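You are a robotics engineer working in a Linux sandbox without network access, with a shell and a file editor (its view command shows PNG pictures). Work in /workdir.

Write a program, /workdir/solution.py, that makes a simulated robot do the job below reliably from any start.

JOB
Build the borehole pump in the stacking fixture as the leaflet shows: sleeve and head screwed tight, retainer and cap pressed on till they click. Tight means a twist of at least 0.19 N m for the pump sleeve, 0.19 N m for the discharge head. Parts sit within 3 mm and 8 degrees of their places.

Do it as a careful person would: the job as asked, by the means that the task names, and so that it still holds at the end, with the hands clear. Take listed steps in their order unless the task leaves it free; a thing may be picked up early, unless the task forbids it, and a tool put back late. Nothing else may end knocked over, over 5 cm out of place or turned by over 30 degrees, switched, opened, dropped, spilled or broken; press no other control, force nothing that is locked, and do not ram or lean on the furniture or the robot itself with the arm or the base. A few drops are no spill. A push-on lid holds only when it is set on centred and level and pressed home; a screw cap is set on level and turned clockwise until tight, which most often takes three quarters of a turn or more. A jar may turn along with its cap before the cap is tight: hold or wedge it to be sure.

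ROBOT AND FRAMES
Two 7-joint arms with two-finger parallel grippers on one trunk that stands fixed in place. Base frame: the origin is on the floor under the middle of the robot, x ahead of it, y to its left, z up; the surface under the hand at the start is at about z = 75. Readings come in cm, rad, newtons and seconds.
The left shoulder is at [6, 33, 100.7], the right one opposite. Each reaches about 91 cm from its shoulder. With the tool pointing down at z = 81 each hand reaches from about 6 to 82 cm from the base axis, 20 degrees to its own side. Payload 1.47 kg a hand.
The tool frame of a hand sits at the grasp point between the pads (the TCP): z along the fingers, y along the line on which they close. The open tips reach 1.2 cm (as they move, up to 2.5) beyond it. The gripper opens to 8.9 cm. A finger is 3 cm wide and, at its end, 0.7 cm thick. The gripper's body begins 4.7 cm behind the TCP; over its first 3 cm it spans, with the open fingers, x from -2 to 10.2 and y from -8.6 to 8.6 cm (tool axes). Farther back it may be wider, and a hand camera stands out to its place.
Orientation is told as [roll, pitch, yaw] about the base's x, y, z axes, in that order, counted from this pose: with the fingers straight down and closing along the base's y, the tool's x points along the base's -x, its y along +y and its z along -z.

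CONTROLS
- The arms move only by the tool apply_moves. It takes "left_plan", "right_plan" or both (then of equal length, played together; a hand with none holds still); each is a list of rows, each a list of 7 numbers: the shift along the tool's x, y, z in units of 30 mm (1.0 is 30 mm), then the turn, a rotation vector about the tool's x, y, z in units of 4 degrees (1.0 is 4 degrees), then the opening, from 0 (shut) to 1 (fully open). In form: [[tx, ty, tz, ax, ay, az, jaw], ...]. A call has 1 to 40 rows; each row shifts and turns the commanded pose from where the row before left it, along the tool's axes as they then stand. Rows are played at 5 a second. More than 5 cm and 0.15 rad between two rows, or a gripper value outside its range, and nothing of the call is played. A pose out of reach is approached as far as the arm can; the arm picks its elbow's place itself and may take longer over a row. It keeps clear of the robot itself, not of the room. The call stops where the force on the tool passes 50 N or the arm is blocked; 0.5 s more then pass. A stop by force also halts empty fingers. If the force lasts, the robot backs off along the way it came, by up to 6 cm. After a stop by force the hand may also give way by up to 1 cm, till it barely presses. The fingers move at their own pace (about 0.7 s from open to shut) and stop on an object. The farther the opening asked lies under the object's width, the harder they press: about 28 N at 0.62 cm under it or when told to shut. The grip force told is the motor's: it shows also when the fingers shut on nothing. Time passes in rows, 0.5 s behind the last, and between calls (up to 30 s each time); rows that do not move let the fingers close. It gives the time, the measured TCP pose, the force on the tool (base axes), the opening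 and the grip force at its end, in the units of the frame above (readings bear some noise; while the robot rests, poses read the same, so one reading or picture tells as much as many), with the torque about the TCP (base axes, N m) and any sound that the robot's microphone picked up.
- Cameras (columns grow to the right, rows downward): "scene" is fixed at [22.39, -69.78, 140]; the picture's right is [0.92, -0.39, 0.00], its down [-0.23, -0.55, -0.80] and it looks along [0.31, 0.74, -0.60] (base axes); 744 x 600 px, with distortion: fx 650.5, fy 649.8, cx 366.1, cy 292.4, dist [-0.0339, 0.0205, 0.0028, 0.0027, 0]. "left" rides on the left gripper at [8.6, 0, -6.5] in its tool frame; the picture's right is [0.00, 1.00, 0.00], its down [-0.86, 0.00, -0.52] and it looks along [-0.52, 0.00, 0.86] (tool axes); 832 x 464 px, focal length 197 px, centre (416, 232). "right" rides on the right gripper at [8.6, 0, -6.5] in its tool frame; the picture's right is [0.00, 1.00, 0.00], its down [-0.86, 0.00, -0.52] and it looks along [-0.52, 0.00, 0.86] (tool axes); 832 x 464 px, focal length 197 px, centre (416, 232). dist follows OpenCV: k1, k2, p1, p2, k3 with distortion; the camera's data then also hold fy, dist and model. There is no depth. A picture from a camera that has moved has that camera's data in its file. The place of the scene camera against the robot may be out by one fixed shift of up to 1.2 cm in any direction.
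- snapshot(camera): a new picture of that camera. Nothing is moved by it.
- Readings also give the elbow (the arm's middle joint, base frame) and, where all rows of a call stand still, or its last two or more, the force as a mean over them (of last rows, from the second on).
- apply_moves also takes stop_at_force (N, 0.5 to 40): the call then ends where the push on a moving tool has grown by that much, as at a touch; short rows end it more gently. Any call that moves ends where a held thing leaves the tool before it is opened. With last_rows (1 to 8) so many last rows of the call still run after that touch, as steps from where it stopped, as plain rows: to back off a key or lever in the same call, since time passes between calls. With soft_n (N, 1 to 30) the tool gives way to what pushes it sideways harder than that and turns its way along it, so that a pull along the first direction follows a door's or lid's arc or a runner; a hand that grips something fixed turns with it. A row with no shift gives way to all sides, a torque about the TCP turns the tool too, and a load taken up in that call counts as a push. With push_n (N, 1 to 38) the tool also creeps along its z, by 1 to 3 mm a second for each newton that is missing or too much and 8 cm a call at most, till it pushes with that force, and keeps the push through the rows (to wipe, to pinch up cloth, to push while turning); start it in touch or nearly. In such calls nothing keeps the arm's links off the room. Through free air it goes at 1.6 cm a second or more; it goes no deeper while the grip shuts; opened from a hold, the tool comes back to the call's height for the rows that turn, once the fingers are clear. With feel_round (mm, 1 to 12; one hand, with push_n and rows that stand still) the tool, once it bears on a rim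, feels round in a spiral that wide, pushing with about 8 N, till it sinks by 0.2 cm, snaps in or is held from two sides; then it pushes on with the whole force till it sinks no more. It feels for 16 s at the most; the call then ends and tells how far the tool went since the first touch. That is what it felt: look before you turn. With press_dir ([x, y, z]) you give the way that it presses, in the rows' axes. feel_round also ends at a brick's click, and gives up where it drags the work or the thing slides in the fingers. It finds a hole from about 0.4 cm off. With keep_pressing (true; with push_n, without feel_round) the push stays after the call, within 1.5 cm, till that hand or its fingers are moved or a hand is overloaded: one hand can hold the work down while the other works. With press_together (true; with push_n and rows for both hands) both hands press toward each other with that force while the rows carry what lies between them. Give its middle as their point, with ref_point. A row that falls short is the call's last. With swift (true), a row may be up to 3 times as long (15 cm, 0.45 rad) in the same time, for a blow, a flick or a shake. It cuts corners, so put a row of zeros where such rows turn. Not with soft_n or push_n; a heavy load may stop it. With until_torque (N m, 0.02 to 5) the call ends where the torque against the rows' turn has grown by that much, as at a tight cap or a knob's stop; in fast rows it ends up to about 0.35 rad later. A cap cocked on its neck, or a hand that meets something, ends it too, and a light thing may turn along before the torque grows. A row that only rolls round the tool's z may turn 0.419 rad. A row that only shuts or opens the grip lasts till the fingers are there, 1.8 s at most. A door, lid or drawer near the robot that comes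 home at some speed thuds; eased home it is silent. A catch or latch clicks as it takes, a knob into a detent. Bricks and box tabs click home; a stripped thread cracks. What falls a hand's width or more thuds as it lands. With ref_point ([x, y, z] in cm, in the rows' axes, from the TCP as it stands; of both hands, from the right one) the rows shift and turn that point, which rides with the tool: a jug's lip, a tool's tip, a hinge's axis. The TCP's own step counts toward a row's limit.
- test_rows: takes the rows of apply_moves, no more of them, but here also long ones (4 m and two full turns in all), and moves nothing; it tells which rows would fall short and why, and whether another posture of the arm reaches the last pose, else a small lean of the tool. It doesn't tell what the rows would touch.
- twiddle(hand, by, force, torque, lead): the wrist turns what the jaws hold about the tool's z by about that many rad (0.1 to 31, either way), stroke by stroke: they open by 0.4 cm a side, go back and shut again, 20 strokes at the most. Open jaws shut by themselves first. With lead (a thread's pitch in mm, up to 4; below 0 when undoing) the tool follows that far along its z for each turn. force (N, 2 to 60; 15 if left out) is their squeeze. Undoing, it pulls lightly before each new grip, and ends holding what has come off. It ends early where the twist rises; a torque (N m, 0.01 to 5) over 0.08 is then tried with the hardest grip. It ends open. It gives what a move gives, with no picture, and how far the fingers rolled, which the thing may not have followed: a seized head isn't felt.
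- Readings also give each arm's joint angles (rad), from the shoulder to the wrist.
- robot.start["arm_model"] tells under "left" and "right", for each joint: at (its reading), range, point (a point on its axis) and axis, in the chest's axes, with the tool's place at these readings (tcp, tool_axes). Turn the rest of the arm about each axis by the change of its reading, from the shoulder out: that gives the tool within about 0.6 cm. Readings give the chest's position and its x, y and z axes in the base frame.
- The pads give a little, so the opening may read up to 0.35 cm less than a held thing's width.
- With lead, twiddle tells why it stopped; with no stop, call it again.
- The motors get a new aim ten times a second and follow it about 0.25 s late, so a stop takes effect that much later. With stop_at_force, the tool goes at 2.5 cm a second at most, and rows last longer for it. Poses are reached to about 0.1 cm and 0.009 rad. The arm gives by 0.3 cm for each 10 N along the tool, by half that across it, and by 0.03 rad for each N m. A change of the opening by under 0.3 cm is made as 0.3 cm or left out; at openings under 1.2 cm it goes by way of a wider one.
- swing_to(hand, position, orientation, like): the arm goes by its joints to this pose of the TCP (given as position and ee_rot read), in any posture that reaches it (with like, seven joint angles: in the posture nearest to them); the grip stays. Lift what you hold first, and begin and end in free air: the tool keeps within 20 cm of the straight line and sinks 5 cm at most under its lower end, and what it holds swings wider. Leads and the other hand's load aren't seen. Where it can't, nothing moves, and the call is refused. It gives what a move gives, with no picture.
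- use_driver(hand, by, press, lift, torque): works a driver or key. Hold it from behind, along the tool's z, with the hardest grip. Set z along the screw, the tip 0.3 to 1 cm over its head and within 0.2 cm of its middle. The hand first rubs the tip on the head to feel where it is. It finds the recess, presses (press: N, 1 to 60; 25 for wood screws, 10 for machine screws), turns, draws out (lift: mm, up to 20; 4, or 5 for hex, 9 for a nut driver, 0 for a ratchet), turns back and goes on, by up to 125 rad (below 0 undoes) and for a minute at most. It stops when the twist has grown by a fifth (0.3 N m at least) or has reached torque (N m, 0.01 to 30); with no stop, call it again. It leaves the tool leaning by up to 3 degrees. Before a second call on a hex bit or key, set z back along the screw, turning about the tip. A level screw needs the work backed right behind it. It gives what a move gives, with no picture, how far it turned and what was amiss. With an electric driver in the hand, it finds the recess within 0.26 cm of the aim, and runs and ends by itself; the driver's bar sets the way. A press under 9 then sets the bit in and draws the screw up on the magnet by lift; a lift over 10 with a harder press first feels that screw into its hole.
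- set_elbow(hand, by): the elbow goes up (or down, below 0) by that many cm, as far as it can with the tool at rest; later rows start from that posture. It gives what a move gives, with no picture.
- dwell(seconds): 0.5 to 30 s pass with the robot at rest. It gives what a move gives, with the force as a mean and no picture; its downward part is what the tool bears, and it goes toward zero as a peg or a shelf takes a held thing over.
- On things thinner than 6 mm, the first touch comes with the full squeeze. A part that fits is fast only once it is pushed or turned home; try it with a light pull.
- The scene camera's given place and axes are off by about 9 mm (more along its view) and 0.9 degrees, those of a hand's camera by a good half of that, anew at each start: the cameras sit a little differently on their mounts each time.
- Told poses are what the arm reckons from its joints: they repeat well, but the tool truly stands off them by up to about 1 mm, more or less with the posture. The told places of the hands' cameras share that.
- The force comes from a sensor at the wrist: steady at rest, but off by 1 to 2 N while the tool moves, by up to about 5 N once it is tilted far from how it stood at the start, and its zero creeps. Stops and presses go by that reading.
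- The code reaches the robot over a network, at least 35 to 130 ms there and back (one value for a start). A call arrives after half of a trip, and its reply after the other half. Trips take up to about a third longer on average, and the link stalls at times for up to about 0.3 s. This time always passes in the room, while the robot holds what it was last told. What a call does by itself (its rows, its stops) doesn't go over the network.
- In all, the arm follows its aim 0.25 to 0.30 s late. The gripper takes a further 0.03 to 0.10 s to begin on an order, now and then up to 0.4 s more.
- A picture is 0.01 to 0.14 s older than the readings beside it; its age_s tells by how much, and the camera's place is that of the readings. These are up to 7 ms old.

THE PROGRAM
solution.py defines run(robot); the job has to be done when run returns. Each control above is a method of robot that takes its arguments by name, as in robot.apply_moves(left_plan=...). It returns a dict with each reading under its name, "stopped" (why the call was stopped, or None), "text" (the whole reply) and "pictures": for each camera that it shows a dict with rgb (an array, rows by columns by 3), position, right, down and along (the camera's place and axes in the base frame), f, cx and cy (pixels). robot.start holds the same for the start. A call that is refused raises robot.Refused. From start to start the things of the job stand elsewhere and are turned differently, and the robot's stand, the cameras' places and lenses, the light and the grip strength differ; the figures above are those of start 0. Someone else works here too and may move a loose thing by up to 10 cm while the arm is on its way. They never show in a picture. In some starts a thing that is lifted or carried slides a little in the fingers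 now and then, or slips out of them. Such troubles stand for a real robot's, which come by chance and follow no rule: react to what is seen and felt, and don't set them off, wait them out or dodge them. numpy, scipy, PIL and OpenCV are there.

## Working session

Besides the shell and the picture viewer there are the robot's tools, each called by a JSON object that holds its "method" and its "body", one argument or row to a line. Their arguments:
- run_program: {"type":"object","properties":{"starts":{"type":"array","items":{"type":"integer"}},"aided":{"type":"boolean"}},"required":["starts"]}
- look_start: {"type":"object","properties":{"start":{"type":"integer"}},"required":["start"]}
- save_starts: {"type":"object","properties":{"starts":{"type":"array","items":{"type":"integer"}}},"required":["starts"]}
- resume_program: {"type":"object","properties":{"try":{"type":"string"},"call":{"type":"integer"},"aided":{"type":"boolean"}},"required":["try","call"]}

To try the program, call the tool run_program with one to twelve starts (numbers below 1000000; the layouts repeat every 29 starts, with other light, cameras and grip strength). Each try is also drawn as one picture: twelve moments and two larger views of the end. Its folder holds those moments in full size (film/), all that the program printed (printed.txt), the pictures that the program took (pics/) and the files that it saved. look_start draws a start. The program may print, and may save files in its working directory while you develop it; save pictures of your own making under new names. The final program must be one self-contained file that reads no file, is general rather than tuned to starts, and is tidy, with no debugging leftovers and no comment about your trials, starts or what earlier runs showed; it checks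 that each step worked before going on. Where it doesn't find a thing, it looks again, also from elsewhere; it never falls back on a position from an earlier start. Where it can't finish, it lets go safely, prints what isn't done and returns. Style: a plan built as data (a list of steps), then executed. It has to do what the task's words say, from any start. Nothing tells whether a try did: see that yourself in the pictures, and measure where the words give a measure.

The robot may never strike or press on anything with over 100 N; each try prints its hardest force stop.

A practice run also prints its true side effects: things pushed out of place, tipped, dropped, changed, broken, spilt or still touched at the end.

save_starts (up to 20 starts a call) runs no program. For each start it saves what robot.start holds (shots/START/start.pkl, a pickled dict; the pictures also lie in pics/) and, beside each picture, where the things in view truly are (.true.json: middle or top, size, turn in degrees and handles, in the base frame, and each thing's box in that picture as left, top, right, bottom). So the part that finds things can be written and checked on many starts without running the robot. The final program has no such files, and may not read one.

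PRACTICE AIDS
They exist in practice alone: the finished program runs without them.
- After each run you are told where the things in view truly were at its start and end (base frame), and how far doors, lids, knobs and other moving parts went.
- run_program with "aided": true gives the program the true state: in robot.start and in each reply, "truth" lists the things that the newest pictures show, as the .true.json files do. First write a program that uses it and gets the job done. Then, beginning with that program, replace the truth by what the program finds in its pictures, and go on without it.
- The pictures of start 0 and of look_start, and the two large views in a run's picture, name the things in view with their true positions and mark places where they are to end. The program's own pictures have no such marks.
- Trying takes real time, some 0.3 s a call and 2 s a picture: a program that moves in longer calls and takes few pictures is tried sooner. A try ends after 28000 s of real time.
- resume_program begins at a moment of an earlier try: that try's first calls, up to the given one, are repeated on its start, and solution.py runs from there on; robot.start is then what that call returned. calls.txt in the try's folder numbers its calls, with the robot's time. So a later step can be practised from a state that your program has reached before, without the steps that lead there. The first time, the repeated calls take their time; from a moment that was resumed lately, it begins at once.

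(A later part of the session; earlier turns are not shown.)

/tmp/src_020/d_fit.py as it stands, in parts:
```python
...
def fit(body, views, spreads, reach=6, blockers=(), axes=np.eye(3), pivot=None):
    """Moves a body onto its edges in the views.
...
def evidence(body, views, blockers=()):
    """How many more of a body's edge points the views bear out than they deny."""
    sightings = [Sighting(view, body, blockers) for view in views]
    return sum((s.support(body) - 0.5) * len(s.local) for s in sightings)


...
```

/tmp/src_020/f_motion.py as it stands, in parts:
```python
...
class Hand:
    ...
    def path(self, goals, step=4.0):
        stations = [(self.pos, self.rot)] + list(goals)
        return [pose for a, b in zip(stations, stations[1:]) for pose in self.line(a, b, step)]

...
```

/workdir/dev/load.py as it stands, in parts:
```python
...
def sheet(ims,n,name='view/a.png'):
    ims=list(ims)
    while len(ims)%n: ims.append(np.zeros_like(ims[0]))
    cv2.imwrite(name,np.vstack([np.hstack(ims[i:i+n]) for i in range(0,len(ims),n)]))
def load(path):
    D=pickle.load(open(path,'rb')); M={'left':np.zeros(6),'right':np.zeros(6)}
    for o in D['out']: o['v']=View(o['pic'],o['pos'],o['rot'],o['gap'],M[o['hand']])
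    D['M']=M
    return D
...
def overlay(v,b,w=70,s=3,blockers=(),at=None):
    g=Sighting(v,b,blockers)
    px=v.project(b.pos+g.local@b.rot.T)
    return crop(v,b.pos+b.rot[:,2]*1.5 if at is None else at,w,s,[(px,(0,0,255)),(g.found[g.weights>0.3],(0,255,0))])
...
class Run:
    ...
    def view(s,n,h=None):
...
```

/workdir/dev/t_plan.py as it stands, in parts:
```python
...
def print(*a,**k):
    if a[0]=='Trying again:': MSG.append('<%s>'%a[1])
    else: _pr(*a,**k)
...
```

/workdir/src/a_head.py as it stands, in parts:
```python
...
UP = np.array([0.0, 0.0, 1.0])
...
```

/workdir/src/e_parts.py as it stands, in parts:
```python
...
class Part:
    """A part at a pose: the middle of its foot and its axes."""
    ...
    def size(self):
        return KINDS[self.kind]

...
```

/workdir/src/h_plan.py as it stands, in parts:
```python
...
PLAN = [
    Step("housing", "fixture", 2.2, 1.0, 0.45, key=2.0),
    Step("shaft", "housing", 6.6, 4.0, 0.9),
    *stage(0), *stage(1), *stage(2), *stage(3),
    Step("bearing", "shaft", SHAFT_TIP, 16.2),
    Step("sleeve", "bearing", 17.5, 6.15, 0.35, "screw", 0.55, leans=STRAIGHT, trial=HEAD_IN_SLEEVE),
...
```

```bash
cd /workdir && cat src/g_bench.py src/i_scout.py
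```

```text
# ---------------------------------------------------------------- what is known of the bench

class Bench:
    """The leaflet, the fixture with what is built in it, and the loose parts."""

    def __init__(self, leaflet, fixture):
        self.leaflet, self.fixture = leaflet, fixture
        self.loose, self.built, self.block = [], [], None
        self.sleeve_proved = False    # whether it is known which end of the sleeve is its top
        self.last_seen = {}           # for each kind, where a part of it went missing
        self.dropped = set()          # kinds of which the missing part may lie in any pose
        sheet = box_corners(np.linspace(-LEAFLET_WIDTH / 2, LEAFLET_WIDTH / 2, 36), np.linspace(0, LEAFLET_SLANT, 26), [0])
        face = leaflet.points(sheet[:, 0], sheet[:, 1])
        prop = face + np.outer(19 * (1 - sheet[:, 1] / LEAFLET_SLANT), heading(leaflet.yaw))
        plate = fixture.world(box_corners(np.linspace(-5.5, 5.5, 12), np.linspace(-6.5, 6.5, 14), [1.0]))
        bolts = fixture.world(box_corners((-4.5, 4.5), (-5.5, 5.5), [1.5]))
        shelf = fixture.pos + box_corners(np.linspace(27, 45, 7), np.linspace(-70, 70, 48), [58])
        post = fixture.pos + box_corners(np.linspace(31.5, 37, 3), np.linspace(13, 19.5, 4), np.arange(1, 58, 2.0))
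        self.fixed = np.vstack([face, prop[::2], plate, bolts, fixture.surface(), shelf, post])

    def parts(self, kind):
        return [part for part in self.loose if part.kind == kind]

    def others(self, part=None):
        """The things that stand on the bench besides this part."""
        things = self.loose + [self.block] * (self.block is not None)
        return [other for other in things if part is None or np.linalg.norm(other.middle - part.middle) > 0.01]

    def surroundings(self, without=None):
        return np.vstack([self.fixed] + [part.surface() for part in self.others(without)])

    def stack(self):
        return np.vstack([self.fixture.surface()] + [part.surface() for part in self.built])

    def obstacles(self, without=None):
        return np.vstack([self.surroundings(without), self.stack()])

    def top(self):
        return float(self.stack()[:, 2].max())

    def last(self, kind):
        return [part for part in [self.fixture] + self.built if part.kind == kind][-1]

    def blockers(self, part=None):
        return [other for other in self.built + self.others(part) if other is not part]

    def on_floor(self, spot):
        """This place at the height of the bench, or of the fixture's plate where that lies under it."""
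        return np.r_[spot[:2], BENCH_Z + np.all(np.abs(spot - self.fixture.pos)[:2] < (5.5, 6.5))]

    @staticmethod
    def in_block(part):
        return part.kind == "shaft" and part.upright and abs(part.pos[2] - BENCH_Z - SHAFT_IN_BLOCK) < 0.1

    def add(self, part):
        self.loose.append(part)
        self.dropped.discard(part.kind)
        self.sleeve_proved &= part.kind != "sleeve"
        if self.in_block(part):
            self.block = Part("block", part.pos - SHAFT_IN_BLOCK * UP)

    def sight(self, part, views, spread=0.6, reach=6, blockers=()):
        """Fits a resting part to the views. Returns it with the share of edges borne out."""
        sway = 0.01 * self.in_block(part)
        near = [other for other in [*self.built, self.block, *blockers] if other is not None]
        return fit(part, views, (spread, spread, 0, sway, sway, 0.15 * part.lying), reach, near, pivot=part.spot)

    def finder(self, views, around, span, fallen=None):
        """A finder for the bench, or for a stretch around a place, to which the known things are explained.

        fallen: the kind of a part that has fallen. It may lie on the fixture's plate, a shaft also on its block.
        """
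        low, high = self.fixture.pos - [24, 60, 0], self.fixture.pos + [34, 60, 0]
        if around is not None:
            around = np.clip(around, low, high)
            low, high = np.maximum(low, around - span), np.minimum(high, around + span)
        finder = Finder(views, low, high, [self.leaflet.corners()])
        finder.end_at(self.fixture.pos[0] - 24.5)
        known = [self.fixture] + self.built + (self.loose if fallen == "shaft" else self.others())
        finder.explain(*[hull for part in known for hull in part.hulls()])
        if fallen is None:
            finder.explain(self.fixture.world(box_corners((-5.5, 5.5), (-6.5, 6.5), (0, 1))))
        return finder

    def laid_out(self, finder, kind, count):
        """Matches of a kind of part the way it is laid out for the job, as (score, part)."""
        found = [(score, Part(kind, spot + SHAFT_IN_BLOCK * (kind == "shaft") * UP)) for spot, score in finder.find(kind, count)]
        if kind == "sleeve":
            yaws = np.radians(np.arange(0, 180, 7.5))
            found += [(score, Part.resting(kind, spot, np.pi / 2, yaws[turned.argmax()]))
                      for spot, score, turned in finder.find_turned([sleeve_pattern(yaw) for yaw in yaws], "thing", count)]
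        return found

    def fallen(self, finder, kind, count):
        """Matches of a kind of part in any pose in which it can come to rest, as (score, part)."""
        found = []
        for tilt in np.radians(KINDS[kind].rests):
            yaws = np.radians(np.arange(0, 360, 7.5 if KINDS[kind].height > 9 else 15)) if np.sin(tilt) > 0.1 else [0.0]
            patterns = [Part.resting(kind, np.zeros(3), tilt, yaw).pattern() for yaw in yaws]
            for spot, _, scores in finder.find_turned(patterns, KINDS[kind].colour, count):
                quarters = {scores[i:i + len(yaws) // 4 + 1].argmax() + i for i in range(0, len(yaws), len(yaws) // 4 + 1)}
                found += [(scores[i], Part.resting(kind, self.on_floor(spot), tilt, yaws[i]))
                          for i in quarters if scores[i] > scores.max() - 0.25]
        return found

    def judged(self, matches, views, reach):
        """The matches fitted to the views that show them best, as (merit, part)."""
        found = []
        for score, part in matches:
            if score > 0.25:
                best = sorted(views, key=lambda view: -view.worth(part.surface()))[:2]
                part, support = self.sight(part, best, reach=reach)
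                found.append((score + support, part))
        return sorted(found, key=lambda one: -one[0])

    def search(self, views, kinds, around=None, span=16):
        """Looks in the views for parts of these kinds, laid out as usual, and notes those that it finds."""
        wanted = list(kinds)
        for _ in range(2 * bool(views)):
            finder = self.finder(views, around, span)
            matches = [one for kind in set(wanted) for one in self.laid_out(finder, kind, wanted.count(kind) + 2)]
            for merit, part in self.judged(matches, views, 3):
                if merit > 1.27 and part.kind in wanted and self.vacant(part):
                    wanted.remove(part.kind)
                    self.add(part)
            if len(wanted) in (0, len(kinds)):
                break

    def suspects(self, views, kind):
        """What looks like this kind of part in any pose, the likeliest first."""
        if not views:
            return []
        finder = self.finder(views, None, 0, kind)
        matches = self.fallen(finder, kind, 2) + self.laid_out(finder, kind, 2)
        return [part for merit, part in self.judged(matches, views, 3) if merit > 0.95 and not self.overlaps(part)]

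    def examine(self, part, views):
        """How a fallen part lies, from near views. Returns it with the share of edges borne out."""
        finder, blockers = self.finder(views, part.middle, 4, part.kind), self.blockers(part)
        trials = [trial for _, trial in self.judged(self.fallen(finder, part.kind, 1) + [(1, part)], views, 8)]
        trials = sorted(trials, key=lambda trial: -evidence(trial, views, blockers))[:3]
        leaning = [fit(trial, views, (0.3, 0.3, 0.4, 0.2, 0.2, 0.2), 6, blockers, pivot=trial.middle)[0] for trial in trials]
        best = max(trials + leaning, key=lambda trial: evidence(trial, views, blockers) - 25 * (trial in leaning))
        return self.sight(Part.resting(best.kind, best.spot, best.tilt, best.yaw), views, 0.2, 2)

    def vacant(self, part):
        """Whether no known thing is in this part's place."""
        taken = np.vstack([self.fixed[self.fixed[:, 2] < BENCH_Z + 3]] + [p.surface() for p in self.others()])
        return np.linalg.norm(taken[:, :2] - part.middle[:2], axis=1).min() > 0.6 * part.size.radius + 0.2

    def overlaps(self, part):
        """Whether this part would reach deep into the stack."""
        cuts = part.size.sections
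        return any(np.linalg.norm(self.stack() - part.world(z * UP), axis=1).min() < 0.4 * r - 0.3 for r, z in cuts)

    def refresh(self, view):
        """Notes which loose parts have left their places, wholly or in part, and looks for them nearby."""
        for part in list(self.loose):
            body = self.block if self.in_block(part) else part
            pixels = view.project(body.middle + 0.8 * (body.surface() - body.middle))
            seen = view.sample(view.free_mask(4), pixels) > 0.99
            if seen.mean() < 0.6 or np.linalg.norm(part.pos - view.camera()[0]) > 45:
                continue
            bare, count = view.sample(view.colour("bench"), pixels)[seen].mean(), len(self.loose)
            if bare > 0.25 and self.sight(part, [view], reach=3)[1] < (0.3 if part.kind == "sleeve" else 0.6):
                self.forget(part)
                self.search([view], [part.kind], part.pos, 16 if bare > 0.7 else 4)
                if bare <= 0.7:
                    part.become(self.loose.pop() if len(self.loose) == count else part)
                    self.add(part)

    def forget(self, part, dropped=False):
        self.loose.remove(part)
        self.last_seen[part.kind] = part.middle
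        if dropped:
            self.dropped.add(part.kind)
        elif self.in_block(part):
            self.block = None


# ---------------------------------------------------------------- moving about and looking

CAMERA = np.array([8.6, 0.0, -6.5])
LOOKOUTS = np.array([(-3, 8), (-3, -8), (0, 32), (0, -32), (12, 34), (12, -34), (-12, 44), (-12, -44)], float)


class Scout:
    """Moves the hands about, one at a time, and keeps up with where things are."""

    def __init__(self, robot):
        self.robot = robot
        self.hands = [Hand(robot, name) for name in ("left", "right")]
        self.active = self.hands[1]
        self.bench = None
        self.axis = {}          # the fixture's middle as each arm reckons it
        self.key_angle = 0.0    # heading of a flat of the hexagon that the next keyed part has to match

    def other(self, hand):
        return self.hands[hand is self.hands[0]]

    def hand_for(self, place):
        return self.hands[int(place[1] < self.bench.fixture.pos[1])]

    def obstacles(self, hand):
        return np.vstack([self.bench.obstacles(), *self.other(hand).hulls()])

    def travel(self, hand, pos, rot):
        front = max(self.bench.fixture.pos[0] - 12, 38.0)
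        hubs = [(front, y) for y in (self.bench.fixture.pos[1], pos[1], hand.pos[1])]
        stations = hand.route(pos, rot, self.obstacles(hand), hubs)
        stopped = hand.play(hand.path(stations) + stations[-1:])
        if stopped:
            raise Setback("the %s hand was stopped on its way: %s" % (hand.name, stopped))

    def park(self, hand):
        pos = np.array([max(32.0, self.bench.fixture.pos[0] - 16), hand.chain.side * 52.0, BENCH_Z + 28])
        self.travel(hand, pos, attitude(hand.chain.bearing(pos) + np.pi))
        hand.raise_elbow()

    def use(self, hand):
        if hand is not self.active:
            self.park(self.active)
        self.active = hand

    def look(self, hand):
        view = hand.view_of(self.robot.snapshot(camera=hand.name))
        view.screens = self.other(hand).hulls()
        return view

    def look_from(self, hand, poses):
        """A picture from the first of these poses that the hand can go to, as a list of one or none."""
        for pos, rot in poses:
            self.use(hand)
            try:
                self.travel(hand, pos, rot)
            except NoWay:
                continue
            return [self.look(hand)]
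        return []

    def glance(self, hand, target, twist, elevation, lean, distances, spread=0.8, size=4.5):
        """A picture from near of a target, with nothing beyond its own size in the line of sight."""
        self.use(hand)
        obstacles, boxes = self.obstacles(hand), hand.boxes()

        def vantages():
            for distance in distances:
                for aside in sorted(np.arange(-spread, spread + 0.01, spread / 4), key=abs):
                    yaw = hand.chain.bearing(target) + twist + aside
                    rot, sight = attitude(yaw, lean), np.sin(elevation) * UP - np.cos(elevation) * heading(yaw)
                    pos, along = target + distance * sight - rot @ CAMERA, (obstacles - target) @ sight
                    hiding = (along > size) & (along < distance) & (obstacles[:, 2] > BENCH_Z + 1.5) \
                        & (np.linalg.norm(np.cross(obstacles - target, sight), axis=1) < 1.5)
                    if not hiding.any() and headroom(pos, rot, boxes, obstacles) > 1.0 \
                            and hand.reaches(pos, rot, obstacles):
                        yield pos, rot

        return self.look_from(hand, vantages())

    def glances(self, hand, part, elevation):
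        """Pictures from near of a part that is not among the known things, from two sides."""
        self.bench.loose.append(part)
        try:
            return [view for twist in (2.3, 4.0) for view in self.glance(
                hand, part.middle, twist, elevation, 0.0, (17, 21, 25, 29), size=max(4.5, part.size.height / 2 + 1))]
        finally:
            self.bench.loose.remove(part)

    def overview(self, hand, offset):
        """A picture from high over a place of the bench, given against the fixture."""
        eye, fixed = self.bench.fixture.pos + np.r_[offset, 37.0], self.bench.fixed
        yaws = [np.pi * (1 + hand.chain.side / 2), np.pi]
        rots = [attitude(yaw, lean) for lean in (-0.3, -0.55) for yaw in yaws[::1 if abs(offset[1]) > 15 else -1]]
        poses = [(eye - rot @ CAMERA, rot) for rot in rots]
        return self.look_from(hand, (pose for pose in poses
                                     if hand.reaches(*pose, fixed) and clearance(*pose, hand.boxes(), fixed) > 2))

    def missing(self):
        kinds = [step.kind for step in PLAN]
        for part in self.bench.built + self.bench.loose + [hand.load for hand in self.hands if hand.load]:
            if part.kind in kinds:
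                kinds.remove(part.kind)
        return kinds

    def lay_out(self, views):
        leaflet = find_leaflet(views)
        spot = Finder(views, (30, -25), (80, 35), [leaflet.corners()]).find("fixture")[0][0]
        self.bench = Bench(leaflet, Part("fixture", spot))

    def survey(self):
        """Finds the leaflet, the fixture and the parts, and the errors of the cameras' mounts."""
        seen = {hand: [hand.view_of(self.robot.start)] for hand in self.hands}
        for hand in self.hands:
            hand.unwind()
        for _ in range(3):
            self.lay_out(seen[self.hands[0]] + seen[self.hands[1]])
            supports = []
            for hand in self.hands:
                for ahead, aside in ((0, 32), (-3, 8)):
                    seen[hand] += self.overview(hand, (ahead, hand.chain.side * aside))
                hand.mount[:] = 0
                fixture, support = calibrate(hand.mount, self.bench.fixture, seen[hand])
                self.axis[hand] = fixture.pos
                supports.append(support)
            if min(supports) > 0.5:
                break
        else:
            raise Trouble("the fixture is not to be seen")
        self.bench = Bench(self.bench.leaflet, Part("fixture", np.mean(list(self.axis.values()), 0)))
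        self.bench.search([view for hand in self.hands for view in seen[hand][1:]], self.missing())
        for hand in self.hands[::-1]:
            self.calibrate(hand, seen[hand][1:])

    def calibrate(self, hand, views):
        for twist, elevation, lean in ((np.pi, 1.3, -0.2), (1.7, 0.9, 0.0), (4.6, 0.8, 0.3)):
            views = views + self.glance(hand, self.axis[hand] + 2 * UP, twist, elevation, lean, (16, 20, 24, 28))
        fixture = calibrate(hand.mount, Part("fixture", self.axis[hand]), views)[0]
        self.axis[hand], self.key_angle = fixture.pos, rotvec_of(fixture.rot)[2]

    def seek(self, kind):
        """The loose parts of a kind. While one of them is missing, it looks from place after place."""
        bench, views, checked = self.bench, [], []
        last = (bench.last_seen.get(kind, bench.fixture.pos) - bench.fixture.pos)[:2]
        for offset in [last] + sorted(LOOKOUTS, key=lambda offset: np.linalg.norm(offset - last)):
            if kind in self.missing():
                for view in self.overview(self.hands[int(offset[1] < 0)], offset):
                    views.append(view)
                    bench.refresh(view)
                bench.search(views[-1:], [other for other in self.missing() if other not in bench.dropped])
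                if kind in bench.dropped:
                    self.seek_fallen(kind, views[-2:], checked)
        if not bench.parts(kind):
            self.seek_fallen(kind, views, checked)
        if not bench.parts(kind):
            part, support = max(checked, key=lambda one: one[1], default=(None, 0))
            if support < 0.42:
                raise Trouble("the %s is not to be seen" % kind)
            bench.add(part)
        return bench.parts(kind)

    def seek_fallen(self, kind, views, checked):
        """Inspects the likeliest places, not yet checked, where the views seem to show this kind of part in any pose."""
        fresh = (part for part in self.bench.suspects(views, kind)
                 if all(np.linalg.norm(part.middle - other.middle) > 3 for other, _ in checked))
        for part, support in map(self.inspect, islice(fresh, 2)):
            checked.append((part, support))
            if support > 0.55:
                return self.bench.add(part)

    def inspect(self, part):
        """Looks from near at a part that may have fallen here. Returns it as it lies, with the share of edges borne out."""
        hand = self.hand_for(part.middle)
        views = self.glances(hand, part, 0.95) or self.glances(self.other(hand), part, 0.95)
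        return self.bench.examine(part, views) if views else (part, 0)

    def confirm(self, part, view, reach=7, blockers=()):
        """Sets a loose part to where this view shows it."""
        self.bench.refresh(view)
        if part not in self.bench.loose:
            raise Setback("the %s has been moved" % part.kind)
        guesses = [part] + [part.swung(-0.1), part.swung(0.1)] * part.lying
        fitted, support = max((self.bench.sight(guess, [view], reach=reach, blockers=blockers) for guess in guesses),
                              key=lambda one: one[1])
        if support < 0.4:
            self.bench.forget(part)
            self.bench.search([view], [part.kind], part.pos)
            raise Setback("the %s is not where it was seen" % part.kind)
        part.become(fitted)
```

```bash
cd /workdir && cat dev/load.py dev/z_debug.py dev/t_load.py dev/lg.sh; ls runs | tail -15
```

```text
import sys,time,pickle,glob,json; sys.path.insert(0,'dev')
exec(''.join(open(f).read() for f in sorted(glob.glob('/workdir/src/*.py'))))
np.set_printoptions(precision=3,suppress=True,linewidth=160)
def crop(v,P,w=70,s=3,draw=None):
    u,vv=v.project(P); M=np.array([[-s,0,s*(u+w)],[0,-s,s*(vv+w)]],float)
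    im=cv2.warpAffine(v.rgb[:,:,::-1].astype(np.uint8),M,(int(2*w*s),int(2*w*s)),flags=cv2.INTER_CUBIC)
    for pts,col in (draw or []):
        for q in np.asarray(pts).reshape(-1,2)@M[:,:2].T+M[:,2]: cv2.circle(im,(int(round(q[0]*16)),int(round(q[1]*16))),14,col,-1,cv2.LINE_AA,4)
    return im
def sheet(ims,n,name='view/a.png'):
    ims=list(ims)
    while len(ims)%n: ims.append(np.zeros_like(ims[0]))
    cv2.imwrite(name,np.vstack([np.hstack(ims[i:i+n]) for i in range(0,len(ims),n)]))
def load(path):
    D=pickle.load(open(path,'rb')); M={'left':np.zeros(6),'right':np.zeros(6)}
    for o in D['out']: o['v']=View(o['pic'],o['pos'],o['rot'],o['gap'],M[o['hand']])
    D['M']=M
    return D
def true_pos(o,kind):
    c=[t for t in o['truth'] if t['name'].endswith(kind)]
    if not c: return None
    t=min(c,key=lambda t:np.linalg.norm(np.array(t['centre'][:2])-o['pos'][:2]))
    return np.array(t['centre'][:2]+[75.]),np.radians(t['yaw'])
def overlay(v,b,w=70,s=3,blockers=(),at=None):
    g=Sighting(v,b,blockers)
    px=v.project(b.pos+g.local@b.rot.T)
    return crop(v,b.pos+b.rot[:,2]*1.5 if at is None else at,w,s,[(px,(0,0,255)),(g.found[g.weights>0.3],(0,255,0))])
def calib(D):
    D['fix']={}
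    for h in ('left','right'):
        vs=[o['v'] for o in D['out'] if o['tag']=='fixture' and o['hand']==h]
        b,q=calibrate(D['M'][h],Body(SHAPES['fixture'],D['F']),vs); D['fix'][h]=b
        print(h,len(vs),D['M'][h],b.pos,rotvec_of(b.rot),round(q,2))
import re,os
class Run:
        s.path='/workdir/runs/'+path; s.R=pickle.load(open(s.path+'/replies.pkl','rb')); s.M={'left':np.zeros(6),'right':np.zeros(6)}; s.axis={}
        s.log=open(s.path+'/log.txt').read().split('\n')
        for l in s.log:
            m=re.match(r'\[(\d+) .*calib n\d+ (\[.*?\]) fixture (\[.*?\])',l)
            if m:
                n=int(m[1]); h=[r for r in s.R[:n+1] if r[0]=='snapshot'][-1][1]['camera']; s.M[h][:]=eval(m[2]); s.axis[h]=np.array(eval(m[3]))
    def shots(s): return [i for i,r in enumerate(s.R) if r[0]=='snapshot']
    def view(s,n,h=None):
        name,kw,r=s.R[n]; h=h or kw['camera']; pic=dict(r['pictures'][h])
        k=sum(1 for q in s.R[1:n+1] if not isinstance(q[2],str))
        fs=sorted(glob.glob(s.path+'/pics/*_%s.png'%h)); idx=[i for i,q in enumerate(s.R) if not isinstance(q[2],str) and h in q[2]['pictures']].index(n)
        pic['rgb']=cv2.imread(fs[idx])[:,:,::-1]
        truth=r.get('truth'); r=[q[2] for q in s.R[:n+1] if not isinstance(q[2],str) and h+'_position' in q[2]][-1]
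        v=View(pic,np.array(r[h+'_position']),Rotation.from_euler('xyz',r[h+'_ee_rot']).as_matrix()@TOOL_DOWN,r[h+'_finger_gap'],s.M[h]); v.truth=truth; v.hand=h
        return v


# ================================================================ development only
import pickle as _pickle, time as _time, traceback as _traceback
_LOG = []
_REPLIES = []
_NOW = [0, 0.0]


def _r(v, n=2):
    return np.round(np.asarray(v, float), n).tolist()


def _log(*a):
    _LOG.append("[%d %.0fs] " % tuple(_NOW) + " ".join(str(x) for x in a))


class _Robot:
    def __init__(self, robot):
        self._robot, self.start, self.Refused = robot, robot.start, robot.Refused
        self._keep("start", {}, robot.start)

    def _keep(self, name, kw, reply):
        r = dict(reply)
        r["pictures"] = {c: {k: v for k, v in p.items() if k != "rgb"} for c, p in (reply.get("pictures") or {}).items()}
        _REPLIES.append((name, kw, r))

    def __getattr__(self, name):
        def call(**kw):
            _NOW[0] += 1
            try:
                reply = getattr(self._robot, name)(**kw)
            except self.Refused as e:
                _log("REFUSED", name, e)
                _REPLIES.append((name, kw, str(e)))
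                raise
            _NOW[1] = reply.get("time_s", _NOW[1])
            self._keep(name, kw, reply)
            extra = [l for l in reply["text"].split("\n") if l and not l.startswith(("left_", "right_", "chest", "time_s", "truth")) and "joints allow" not in l and "stops so far" not in l]
            extra = [l.split("; the commanded")[0].replace("the force on the tool changed by as much as was asked", "touch") for l in extra]
            if name != "snapshot" and (reply.get("stopped") or extra):
                h = kw.get("hand") or ("left" if "left_plan" in kw else "right")
                _log("  <%s>" % name, " | ".join(extra)[:330], "F", reply.get(h + "_force"), "T", reply.get(h + "_torque"))
            return reply
        return call


def _trace(owner, name, show):
    inner = getattr(owner, name) if not isinstance(owner, dict) else owner[name]

    def wrapped(*a, **k):
        out = inner(*a, **k)
        try:
            text = show(out, *a, **k)
            if text:
                _log(text)
        except Exception as e:
            _log("trace error", name, repr(e))
        return out
    if isinstance(owner, dict):
        owner[name] = wrapped
    else:
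        setattr(owner, name, wrapped)


def _tilt(rot):
    return _r(np.degrees(rot[:2, 2]), 1)


_trace(globals(), "fit", lambda o, b, v, s, reach=6, *a, **k: not _QUIET and "    fit %s r%s sup %.2f at %s d %s tilt %s" % (
    b.kind, reach, o[1], _r(o[0].pos), _r(o[0].pos - b.pos), _tilt(o[0].rot)))
_trace(globals(), "calibrate", lambda o, m, f, v: "calib n%d %s fixture %s yaw %.3f sup %.2f" % (
    len(v), _r(m, 3), _r(o[0].pos), rotvec_of(o[0].rot)[2], o[1]))
_trace(globals(), "foot_angle", lambda o, b, v: "    foot_angle %.1f n%d" % (np.degrees(o), len(v)))
_trace(globals(), "bore_angle", lambda o, *a: "    bore_angle %.1f" % np.degrees(o))
_show = lambda p: "%s %s tilt %.0f yaw %.0f" % (p.kind, _r(p.spot, 1), np.degrees(p.tilt), np.degrees(p.yaw))
_trace(Bench, "search", lambda o, s, v, kinds, *a, **k: kinds and "search %s -> %s" % (
    kinds if len(kinds) < 5 else len(kinds), [(p.kind, _r(p.middle[:2], 1)) for p in s.loose if p.kind in kinds]))
_trace(Bench, "suspects", lambda o, *a: "suspects %s" % [_show(p) for p in o[:4]])
_trace(Bench, "examine", lambda o, s, p, v: "examine n%d %s sup %.2f" % (len(v), _show(o[0]), o[1]))
_trace(Bench, "forget", lambda o, s, p, dropped=False: "forget %s dropped %s" % (_show(p), dropped))
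_trace(Handler, "choose", lambda o, s, ps, *a: ps and not _QUIET and "choose " + ("None" if o is None else "%s %s spin %.0f lean %.2f lower %.1f" % (
    o[0].name, _show(o[1]), np.degrees(o[2][0]), *o[2][1:])))
_trace(Handler, "close", lambda o, s, h, p: "  closed gap %.2f joints %s" % (h.gap, _r(h.joints, 1)))
_trace(Handler, "set_down", lambda o, s, h, *a: "SET DOWN %s" % _show(s.bench.loose[-1]))
_trace(Hand, "move", lambda o, h, *a, **k: k.get("stop_at_force") == 5 and h.load and "  bench touch at %.2f %s" % (h.held().spot[2] - 75, bool(o)))
_trace(Builder, "sight_mouth", lambda o, s, h, st, *a: "  mouth-axis %s joints %s" % (_r(o - s.base(h, st)), _r(h.joints, 1)))
_trace(Builder, "lower", lambda o, s, h, *a: "  lowered to %.2f off axis %s F %s gap %.2f" % (
    o, _r((h.held().pos - s.base(h, h.errand))[:2]), _r(h.force, 1), h.gap))
_trace(Builder, "height_of_load", lambda o, *a: "  height %.2f" % o)
_trace(Builder, "try_out", lambda o, s, *a: "TRIAL proved %s tilt %s" % (s.bench.sleeve_proved, [round(p.tilt, 1) for p in s.bench.parts("sleeve")]))
_trace(Builder, "find_on_seat", lambda o, *a: "on seat: %s" % (o and _show(o)))
_trace(Builder, "recover", lambda o, *a: "recover -> %s" % o)
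_trace(Hand, "press", lambda o, h, f: "  pressed %d at %s F %s" % (f, _r(h.at), _r(h.force, 1)))
_trace(Builder, "carry_out", lambda o, s, step: "BUILT %s" % step.kind)
_QUIET = []


def _hush(owner, name):
    inner = getattr(owner, name)

    def wrapped(*a, **k):
        _QUIET.append(1)
        try:
            return inner(*a, **k)
        finally:
            _QUIET.pop()
    setattr(owner, name, wrapped)


for _n in ("search", "suspects", "examine"):
    _hush(Bench, _n)
_hush(Builder, "find_on_seat")
_hush(Handler, "handy")
_run, _print = run, print


def print(*a):
    _log("PRINT", *a)
    _print(*a)


def run(robot):
    t0 = _time.process_time()
    try:
        _run(_Robot(robot))
    except Exception:
        _log(_traceback.format_exc())
        _print(_traceback.format_exc()[-600:])
    _log("cpu %.0f s, peak %.0f MB" % (_time.process_time() - t0, __import__("resource").getrusage(0).ru_maxrss / 1024))
    open("log.txt", "w").write("\n".join(_LOG) + "\n")
    _pickle.dump(_REPLIES, open("replies.pkl", "wb"))
exec(open('/workdir/dev/load.py').read())
from collections import defaultdict
res=defaultdict(list)
for d in sorted(glob.glob('runs/%s_start*'%sys.argv[1])):
    r=Run(d.split('/')[-1]); k=0; seen=set(); fresh=False
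    for l in r.log:
        if 'BUILT' in l: k+=1
        if 'closed gap' in l: fresh=True
        m=re.match(r'\[(\d+) .*fit (\w+) r3 sup (\S+) at (\[.*?\]) d (\[.*?\]) tilt (\[.*?\])',l)
        if not m or not fresh or r.R[int(m[1])][0]!='snapshot' or np.abs(eval(m[6])).max()>3 or eval(m[4])[2]<77: continue
        fresh=False
        v=r.view(int(m[1])); ax=r.axis[v.hand]; held=Part(m[2],np.array(eval(m[4]))-eval(m[5]))
        blockers=[Part(s.kind,ax+(s.seat-s.sinks)*UP) for s in PLAN[:k]]
        frame=dict(axes=v.tool_rot,pivot=v.tool_pos+v.tool_rot[:,2])
        near=fit(held,[v],(0.12,0.06,0.1,0.004,0.02,0.004),3,blockers,**frame)
        frame['axes']=attitude(yaw_of(v.tool_rot))
        slid=fit(held.moved(np.r_[0,0,-0.3,0,0,0]),[v],(0.03,0.06,0.4,0.004,0.01,0.004),8,blockers,**frame)
        dz=slid[0].pos[2]-held.pos[2]
        res[m[2]].append(dz)
        if abs(dz)>0.2: print(d[-11:],m[1],m[2],'near %.2f slid %.2f dz %.2f'%(near[1],slid[1],dz))
for k in res: print(k,np.percentile(res[k],[0,10,50,90,100]).round(2))
#!/bin/bash
# lg.sh run [from-call] [to-call]: the log without routine lines
awk -v a=${2:-0} -v b=${3:-99999} '{n=substr($1,2)+0} n>=a && n<=b' /workdir/runs/$1/log.txt | sed "s/stops so far: [0-9]*, the hardest at [0-9]* N//" | grep -v -E "touch F|> +F " | sed 's/ tilt \[0.0, 0.0\]//; s/  */ /g' | cut -c1-${W:-210}
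021_start2
021_start22
021_start27
021_start5
021_start9
022_start33
022_start36
022_start38
022_start39
022_start45
022_start47
022_start48
022_start54
022_start56
022_start57
```

```bash
cd /workdir && W=190 dev/lg.sh 022_start38 55 100; echo ------; W=190 dev/lg.sh 022_start57 55 90
```

```text
[57 137s] lowered to 1.04 off axis [-0.02, 0.0] F [0.0, 0.5, -2.7] gap 5.52
[60 140s] fit housing r5 sup 0.92 at [48.13, -0.04, 76.09] d [-0.0, -0.01, 0.09] tilt [0.2, -0.3]
[60 140s] BUILT housing
[60 140s] choose left shaft [55.4, 13.3, 75.6] tilt 0 yaw 60 spin 165 lean 0.00 lower 0.0
[63 149s] fit shaft r7 sup 0.85 at [55.37, 13.3, 75.6] d [0.01, 0.02, -0.0] tilt [0.2, -0.0]
[66 153s] fit shaft r4 sup 0.70 at [55.37, 13.35, 75.6] d [0.01, 0.05, -0.0] tilt [-0.3, -0.1]
[67 154s] closed gap 1.00 joints [0.1, 0.3, 0.3, 1.9, -0.1, 0.9, 0.2]
[70 158s] fit shaft r3 sup 0.65 at [45.61, 2.16, 82.96] d [0.14, -0.25, -0.06] tilt [-0.9, 0.8]
[70 158s] fit shaft r3 sup 0.67 at [45.56, 2.23, 82.48] d [0.09, -0.18, -0.09] tilt [-0.6, 0.4]
[70 158s] fit shaft r14 sup 0.78 at [45.66, 2.11, 82.03] d [0.2, -0.3, -0.99] tilt [-3.5, 3.3]
[70 158s] fit housing r4 sup 0.77 at [48.07, -0.11, 75.97] d [0.08, -0.02, -0.03]
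[70 158s] mouth-axis [0.08, -0.02, 6.6] joints [0.2, 0.1, 0.4, 1.9, -0.1, 1.1, -0.1]
[75 170s] lowered to 2.57 off axis [-0.01, 0.14] F [-0.7, 0.4, -0.3] gap 1.00
[76 170s] fit shaft r3 sup 0.65 at [47.91, 0.04, 77.57] d [-0.07, -0.01, 0.0] tilt [0.0, -0.5]
[76 170s] fit shaft r3 sup 0.67 at [48.02, -0.08, 77.14] d [0.03, -0.14, 0.02] tilt [-0.5, 0.1]
[76 170s] fit shaft r14 sup 0.60 at [47.22, 0.72, 77.75] d [-0.76, 0.67, 0.18] tilt [1.6, -2.1]
[76 170s] height 2.57
[78 173s] PRINT Trying again: the shaft does not come to rest on its seat
[79 177s] <apply_moves> stopped in row 12 (left hand): the held thing left the tool F [0.1, -0.4, 0.3] T [0.06, 0.02, -0.01]
[79 177s] PRINT Trying again: the shaft slipped out of the fingers
[81 180s] forget shaft [50.9, 28.1, 79.0] tilt 0 yaw -101 dropped True
[81 180s] recover -> False
[83 183s] suspects ['shaft [48.4, 27.8, 75.0] tilt 0 yaw 0', 'shaft [52.7, 0.3, 76.0] tilt 103 yaw -87', 'shaft [52.7, 1.4, 76.0] tilt 80 yaw 89', 'shaft [53.5, 27.2, 75.0] tilt 92 yaw -2']
[87 197s] examine n2 shaft [53.5, 27.5, 74.8] tilt 92 yaw -3 sup 0.75
[87 197s] choose left shaft [53.5, 27.5, 74.8] tilt 92 yaw -3 spin 180 lean -1.30 lower 0.0
[89 204s] fit shaft r7 sup 0.71 at [46.5, 27.77, 75.85] d [-0.15, 0.02, 0.0] tilt [57.2, -2.5]
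[89 204s] fit shaft r7 sup 0.43 at [46.55, 27.98, 75.85] d [-0.17, -0.46, 0.0] tilt [56.9, -6.6]
[89 204s] fit shaft r7 sup 0.46 at [46.55, 27.62, 75.85] d [-0.11, 0.56, 0.0] tilt [57.2, 1.3]
[92 209s] fit shaft r4 sup 0.79 at [46.34, 27.78, 75.85] d [-0.16, 0.01, 0.0] tilt [57.2, -2.6]
[92 209s] fit shaft r4 sup 0.49 at [45.99, 27.95, 75.85] d [-0.58, -0.5, 0.0] tilt [56.9, -6.2]
[92 209s] fit shaft r4 sup 0.38 at [46.79, 27.12, 75.85] d [0.28, 0.03, 0.0] tilt [57.1, 3.7]
[93 211s] closed gap 1.16 joints [0.0, 0.6, 0.1, 1.7, -0.0, 1.1, 0.1]
[96 217s] fit shaft r3 sup 0.71 at [46.1, 3.03, 83.22] d [-0.01, 0.03, 0.1] tilt [0.1, -0.1]
[96 217s] fit shaft r3 sup 0.70 at [46.17, 2.88, 82.75] d [0.06, -0.12, 0.08] tilt [-0.2, 0.4]
[96 217s] fit shaft r14 sup 0.82 at [46.02, 3.08, 83.65] d [-0.09, 0.08, 0.53] tilt [-0.6, 1.0]
[96 217s] fit housing r4 sup 1.00 at [47.99, -0.1, 76.0] d [0.0, -0.01, 0.0]
[96 217s] mouth-axis [0.0, -0.01, 6.6] joints [0.6, -0.1, -0.2, 2.7, 2.3, 0.8, -2.7]
[100 227s] lowered to 3.78 off axis [0.01, -0.03] F [0.7, 0.4, 0.2] gap 1.16
------
[56 122s] fit shaft r7 sup 0.84 at [56.45, 17.32, 75.6] d [-0.13, -0.03, -0.0] tilt [0.2, 0.1]
[59 126s] fit shaft r4 sup 0.90 at [56.46, 17.34, 75.6] d [0.01, 0.02, -0.0] tilt [-0.2, -0.0]
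[63 131s] closed gap 1.01 joints [-0.1, 0.3, 0.5, 1.9, -0.2, 0.9, 0.5]
[66 135s] fit shaft r3 sup 0.54 at [49.74, 2.01, 83.18] d [-0.2, 0.19, 0.01] tilt [0.8, -0.5]
[66 135s] fit shaft r3 sup 0.52 at [50.14, 1.75, 82.62] d [0.2, -0.07, -0.1] tilt [-0.6, 0.3]
[66 135s] fit shaft r14 sup 0.70 at [50.2, 1.73, 81.96] d [0.25, -0.08, -1.21] tilt [-5.8, 3.5]
[66 135s] fit housing r4 sup 0.83 at [53.13, 0.1, 75.93] d [0.07, 0.04, -0.07]
[66 135s] mouth-axis [0.07, 0.04, 6.6] joints [0.1, 0.3, 0.6, 1.8, -0.2, 1.1, 0.2]
[71 147s] lowered to 2.64 off axis [-0.07, 0.1] F [-1.2, 0.7, -0.1] gap 1.01
[72 147s] fit shaft r3 sup 0.34 at [53.1, 0.24, 77.55] d [0.11, 0.08, -0.09] tilt [0.4, -0.3]
[72 147s] fit shaft r3 sup 0.32 at [53.08, 0.3, 77.28] d [0.08, 0.14, 0.09] tilt [-0.2, 0.0]
[72 147s] fit shaft r14 sup 0.38 at [52.02, 0.74, 77.82] d [-0.98, 0.58, 0.18] tilt [3.5, -1.9]
[72 147s] height 2.55
[74 150s] PRINT Trying again: the shaft does not come to rest on its seat
[76 153s] fit shaft r3 sup 0.10 at [43.89, 19.87, 79.18] d [-0.05, -0.1, 0.07] tilt [0.0, 0.2]
[76 153s] fit shaft r3 sup 0.09 at [43.87, 19.88, 78.75] d [-0.08, -0.09, 0.09] tilt [0.1, 0.2]
[76 153s] fit shaft r14 sup 0.11 at [43.3, 20.06, 79.25] d [-0.65, 0.08, 0.14] tilt [1.3, -0.1]
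[78 157s] bench touch at 1.20 True
[80 160s] SET DOWN shaft [44.2, 19.9, 75.0] tilt 0 yaw 0
[80 160s] choose left shaft [44.2, 19.9, 75.0] tilt 0 yaw 0 spin 60 lean 0.00 lower 0.0
[82 162s] fit shaft r3 sup 0.30 at [44.12, 20.19, 75.0] d [-0.08, 0.26, 0.0]
[82 162s] forget shaft [44.2, 19.9, 75.0] tilt 0 yaw 0 dropped False
[82 162s] search ['shaft'] -> []
[82 162s] fit shaft r7 sup 0.34 at [44.58, 19.99, 75.0] d [0.38, 0.05, 0.0]
[82 162s] forget shaft [44.2, 19.9, 75.0] tilt 0 yaw 0 dropped False
[82 162s] search ['shaft'] -> []
[82 162s] PRINT Trying again: the shaft is not where it was seen
[84 166s] search ['shaft'] -> []
[86 170s] search ['shaft'] -> []
[88 174s] search ['shaft'] -> []
[90 176s] search ['shaft'] -> []
```

```bash
cd /workdir && cat > dev/t_slid.py <<'EOF'
exec(open('/workdir/dev/load.py').read())
ims=[]
for name,n,pos in (('022_start38',70,np.array([45.47,2.41,83.02])),('022_start57',66,np.array([49.94,1.82,83.17]))):
    r=Run(name); v=r.view(n); print([(t['name'],t.get('centre'),t.get('tilt')) for t in v.truth if 'shaft' in t['name']])
    held=Part('shaft',pos); ax=r.axis[v.hand]
    blockers=[Part('fixture',ax),Part('housing',ax+UP)]
    frame=dict(axes=v.tool_rot,pivot=v.tool_pos+v.tool_rot[:,2])
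    best=None
    for dz in np.arange(0,3.1,0.3):
        f,s=fit(Part('shaft',pos-dz*UP),[v],(0.12,0.06,0.1,0.004,0.02,0.004),3,blockers,**frame)
        print('  dz %.1f sup %.2f ev %.1f'%(dz,s,evidence(f,[v],blockers)),f.pos-pos,np.degrees(f.rot[:2,2]))
        if best is None or s>best[0]: best=(s,f)
    ims+=[overlay(v,held,60,4,blockers,at=pos+5*UP),overlay(v,best[1],60,4,blockers,at=pos+5*UP)]
sheet(ims,2)
EOF
python3 dev/t_slid.py
```

```text
[('pump shaft', [45.5, 2.4, 88.1], 0)]
  dz 0.0 sup 0.61 ev 10.4 [-0.217  0.128 -0.03 ] [ 0.701 -0.548]
  dz 0.3 sup 0.60 ev 12.1 [ 0.286 -0.408 -0.443] [-1.332  1.585]
  dz 0.6 sup 0.68 ev 18.3 [ 0.232 -0.365 -0.734] [-1.075  1.315]
  dz 0.9 sup 0.75 ev 28.7 [ 0.163 -0.287 -1.04 ] [-0.673  0.901]
  dz 1.2 sup 0.81 ev 34.8 [ 0.098 -0.221 -1.288] [-0.457  0.695]
  dz 1.5 sup 0.88 ev 42.0 [ 0.014 -0.13  -1.576] [-0.023  0.231]
  dz 1.8 sup 0.87 ev 43.5 [-0.056 -0.054 -1.825] [0.04  0.054]
  dz 2.1 sup 0.89 ev 45.5 [-0.144  0.047 -2.138] [ 0.395 -0.254]
  dz 2.4 sup 0.91 ev 48.8 [-0.176  0.084 -2.276] [0.042 0.047]
  dz 2.7 sup 0.88 ev 46.5 [-0.275  0.204 -2.622] [ 0.497 -0.535]
  dz 3.0 sup 0.87 ev 45.9 [-0.359  0.297 -2.918] [ 0.771 -0.821]
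[('pump shaft', [49.8, 1.9, 87.8], 1)]
  dz 0.0 sup 0.54 ev 3.7 [-0.185  0.192  0.007] [ 0.55  -0.442]
  dz 0.3 sup 0.58 ev 8.2 [-0.265  0.245 -0.22 ] [ 0.647 -0.515]
  dz 0.6 sup 0.51 ev 0.8 [ 0.393 -0.209 -0.703] [-1.471  0.821]
  dz 0.9 sup 0.62 ev 13.3 [ 0.275 -0.128 -1.103] [-0.551  0.217]
  dz 1.2 sup 0.61 ev 12.5 [ 0.22  -0.083 -1.286] [-0.812  0.369]
  dz 1.5 sup 0.70 ev 24.0 [ 0.091  0.016 -1.656] [-0.229 -0.02 ]
  dz 1.8 sup 0.73 ev 26.5 [ 0.029  0.064 -1.848] [-0.319  0.033]
  dz 2.1 sup 0.78 ev 33.2 [-0.074  0.132 -2.118] [-0.008 -0.121]
  dz 2.4 sup 0.84 ev 40.5 [-0.172  0.199 -2.377] [ 0.287 -0.341]
  dz 2.7 sup 0.87 ev 45.5 [-0.304  0.286 -2.728] [ 0.896 -0.727]
  dz 3.0 sup 0.87 ev 45.0 [-0.414  0.36  -3.036] [ 1.261 -0.915]
```

View /workdir/view/a.png

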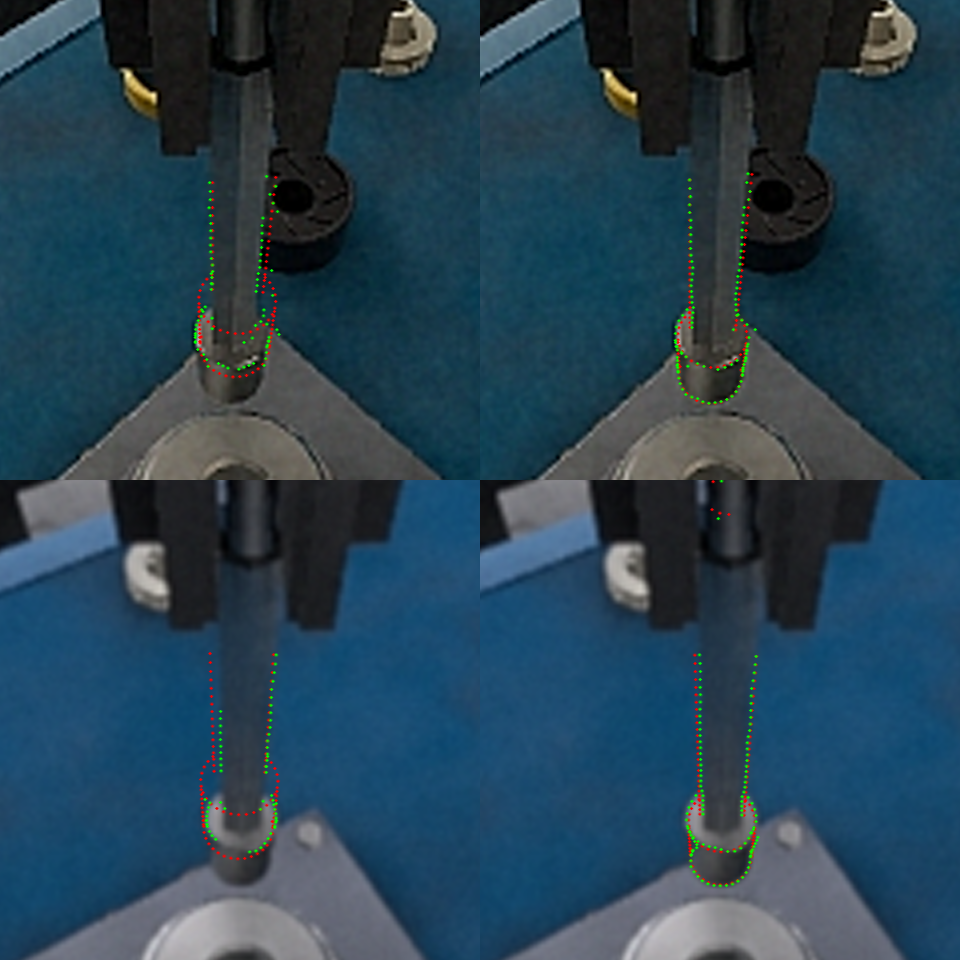

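```bash
cd /workdir && cat > dev/t_load2.py <<'EOF'
exec(open('/workdir/dev/load.py').read())
from collections import defaultdict
NAME={'housing':'housing','shaft':'pump shaft','sleeve':'sleeve','head':'head','impeller':'impeller','diffuser':'diffuser','bearing':'bearing','poppet':'poppet','retainer':'retainer','cap':'cap'}
res=defaultdict(list)
firm, loose = (0.12, 0.06, 0.1, 0.004, 0.02, 0.004), (0.5, 0.06, 0.5, 0.004, 0.15, 0.004)
for pre in sys.argv[1:]:
  for d in sorted(glob.glob('runs/%s_start*'%pre)):
    if not os.path.exists(d+'/replies.pkl'): continue
    r=Run(d.split('/')[-1]); k=0; fresh=False
    for l in r.log:
        if 'BUILT' in l: k+=1
        if 'closed gap' in l: fresh=True
        m=re.match(r'\[(\d+) .*fit (\w+) r3 sup (\S+) at (\[.*?\]) d (\[.*?\]) tilt (\[.*?\])',l)
        if not m or not fresh or r.R[int(m[1])][0]!='snapshot' or np.abs(eval(m[6])).max()>3 or eval(m[4])[2]<77: continue
        fresh=False
        v=r.view(int(m[1])); ax=r.axis[v.hand]; held=Part(m[2],np.array(eval(m[4]))-eval(m[5]))
        ts=[t for t in v.truth or [] if NAME[m[2]] in t['name'] and 'centre' in t]
        if not ts: continue
        t=min(ts,key=lambda t:np.linalg.norm(np.array(t['centre'])-held.middle))
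        if np.linalg.norm(np.array(t['centre'])-held.middle)>5: continue
        true=np.array(t['centre'])-held.middle
        blockers=[Part('fixture',ax)]+[Part(s.kind,ax+(s.seat-s.sinks)*UP) for s in PLAN[:k]]
        frame=dict(axes=v.tool_rot,pivot=v.tool_pos+v.tool_rot[:,2])
        F=lambda g,s,re,dt:(*fit(g,[v],s,re,blockers,**frame),dt)
        a=F(held,firm,3,0); b=F(Part(held.kind,held.pos-0.45*UP),firm,3,0.12); c=F(held,loose,14,0.27)
        slides=[Part(held.kind,held.pos-drop*UP) for drop in np.arange(0.45,max(0.5,held.size.height-held.size.low-1),0.3)]
        s=max(slides,key=lambda g:evidence(g,[v],blockers)); b2=F(s,firm,3,0.12)
        old=max([a,b,c],key=lambda o:o[1]-o[2])[0]; new=max([a,b2,c],key=lambda o:o[1]-o[2])[0]
        e0,e1=old.pos[2]-held.pos[2]-true[2],new.pos[2]-held.pos[2]-true[2]
        res[m[2]].append((e0,e1))
        if abs(true[2])>0.6 or abs(e0-e1)>0.05: print(d[-11:],m[1],m[2],'true dz %.2f  err old %.2f new %.2f  sup %.2f %.2f %.2f slide %.2f'%(true[2],e0,e1,a[1],b[1],b2[1],held.pos[2]-s.pos[2]),flush=True)
for k in res: print(k,len(res[k]),np.percentile(res[k],[0,5,50,95,100],axis=0).T.round(2).tolist())
EOF
ls runs | cut -d_ -f1 | uniq -c | tail -12; time python3 dev/t_load2.py 022 021 020 019
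```

```text
      1 011
     10 012
      1 013
      1 014
      2 015
      8 016
      8 017
      8 018
     12 019
      8 020
      8 021
     10 022
022_start38 70 shaft true dz -1.82  err old 1.79 new -0.08  sup 0.61 0.62 0.90 slide 1.95
022_start57 66 shaft true dz -2.27  err old 2.28 new 0.22  sup 0.54 0.52 0.77 slide 1.95
/021_start2 103 shaft true dz 1.06  err old -1.14 new -1.14  sup 0.49 0.53 0.52 slide 2.85
019_start13 61 shaft true dz -0.07  err old -0.41 new 0.09  sup 0.70 0.82 0.46 slide 2.25
019_start14 54 shaft true dz -0.05  err old -0.41 new 0.05  sup 0.74 0.87 0.53 slide 2.25
housing 39 [[-0.13, -0.05, 0.06, 0.12, 0.18], [-0.13, -0.05, 0.06, 0.12, 0.18]]
shaft 36 [[-1.14, -0.41, 0.02, 0.67, 2.28], [-1.14, -0.18, 0.02, 0.19, 0.3]]
impeller 104 [[-0.52, -0.16, 0.01, 0.13, 0.18], [-0.52, -0.16, 0.01, 0.13, 0.18]]
diffuser 104 [[-0.53, -0.21, -0.04, 0.07, 0.12], [-0.53, -0.21, -0.04, 0.07, 0.12]]
bearing 26 [[-0.09, -0.03, 0.03, 0.09, 0.12], [-0.09, -0.03, 0.03, 0.09, 0.12]]
sleeve 65 [[-0.28, -0.14, 0.03, 0.13, 0.44], [-0.28, -0.14, 0.03, 0.13, 0.44]]
head 64 [[-0.11, -0.03, 0.05, 0.1, 0.12], [-0.11, -0.03, 0.05, 0.1, 0.12]]
poppet 26 [[-0.12, -0.1, -0.01, 0.13, 0.24], [-0.12, -0.1, -0.01, 0.13, 0.24]]
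retainer 28 [[-0.12, -0.11, -0.02, 0.03, 0.14], [-0.12, -0.11, -0.02, 0.03, 0.14]]
cap 27 [[-0.21, -0.16, -0.08, 0.01, 0.04], [-0.21, -0.16, -0.08, 0.01, 0.04]]
real	4m31.165s
user	4m25.229s
sys	0m3.839s
```

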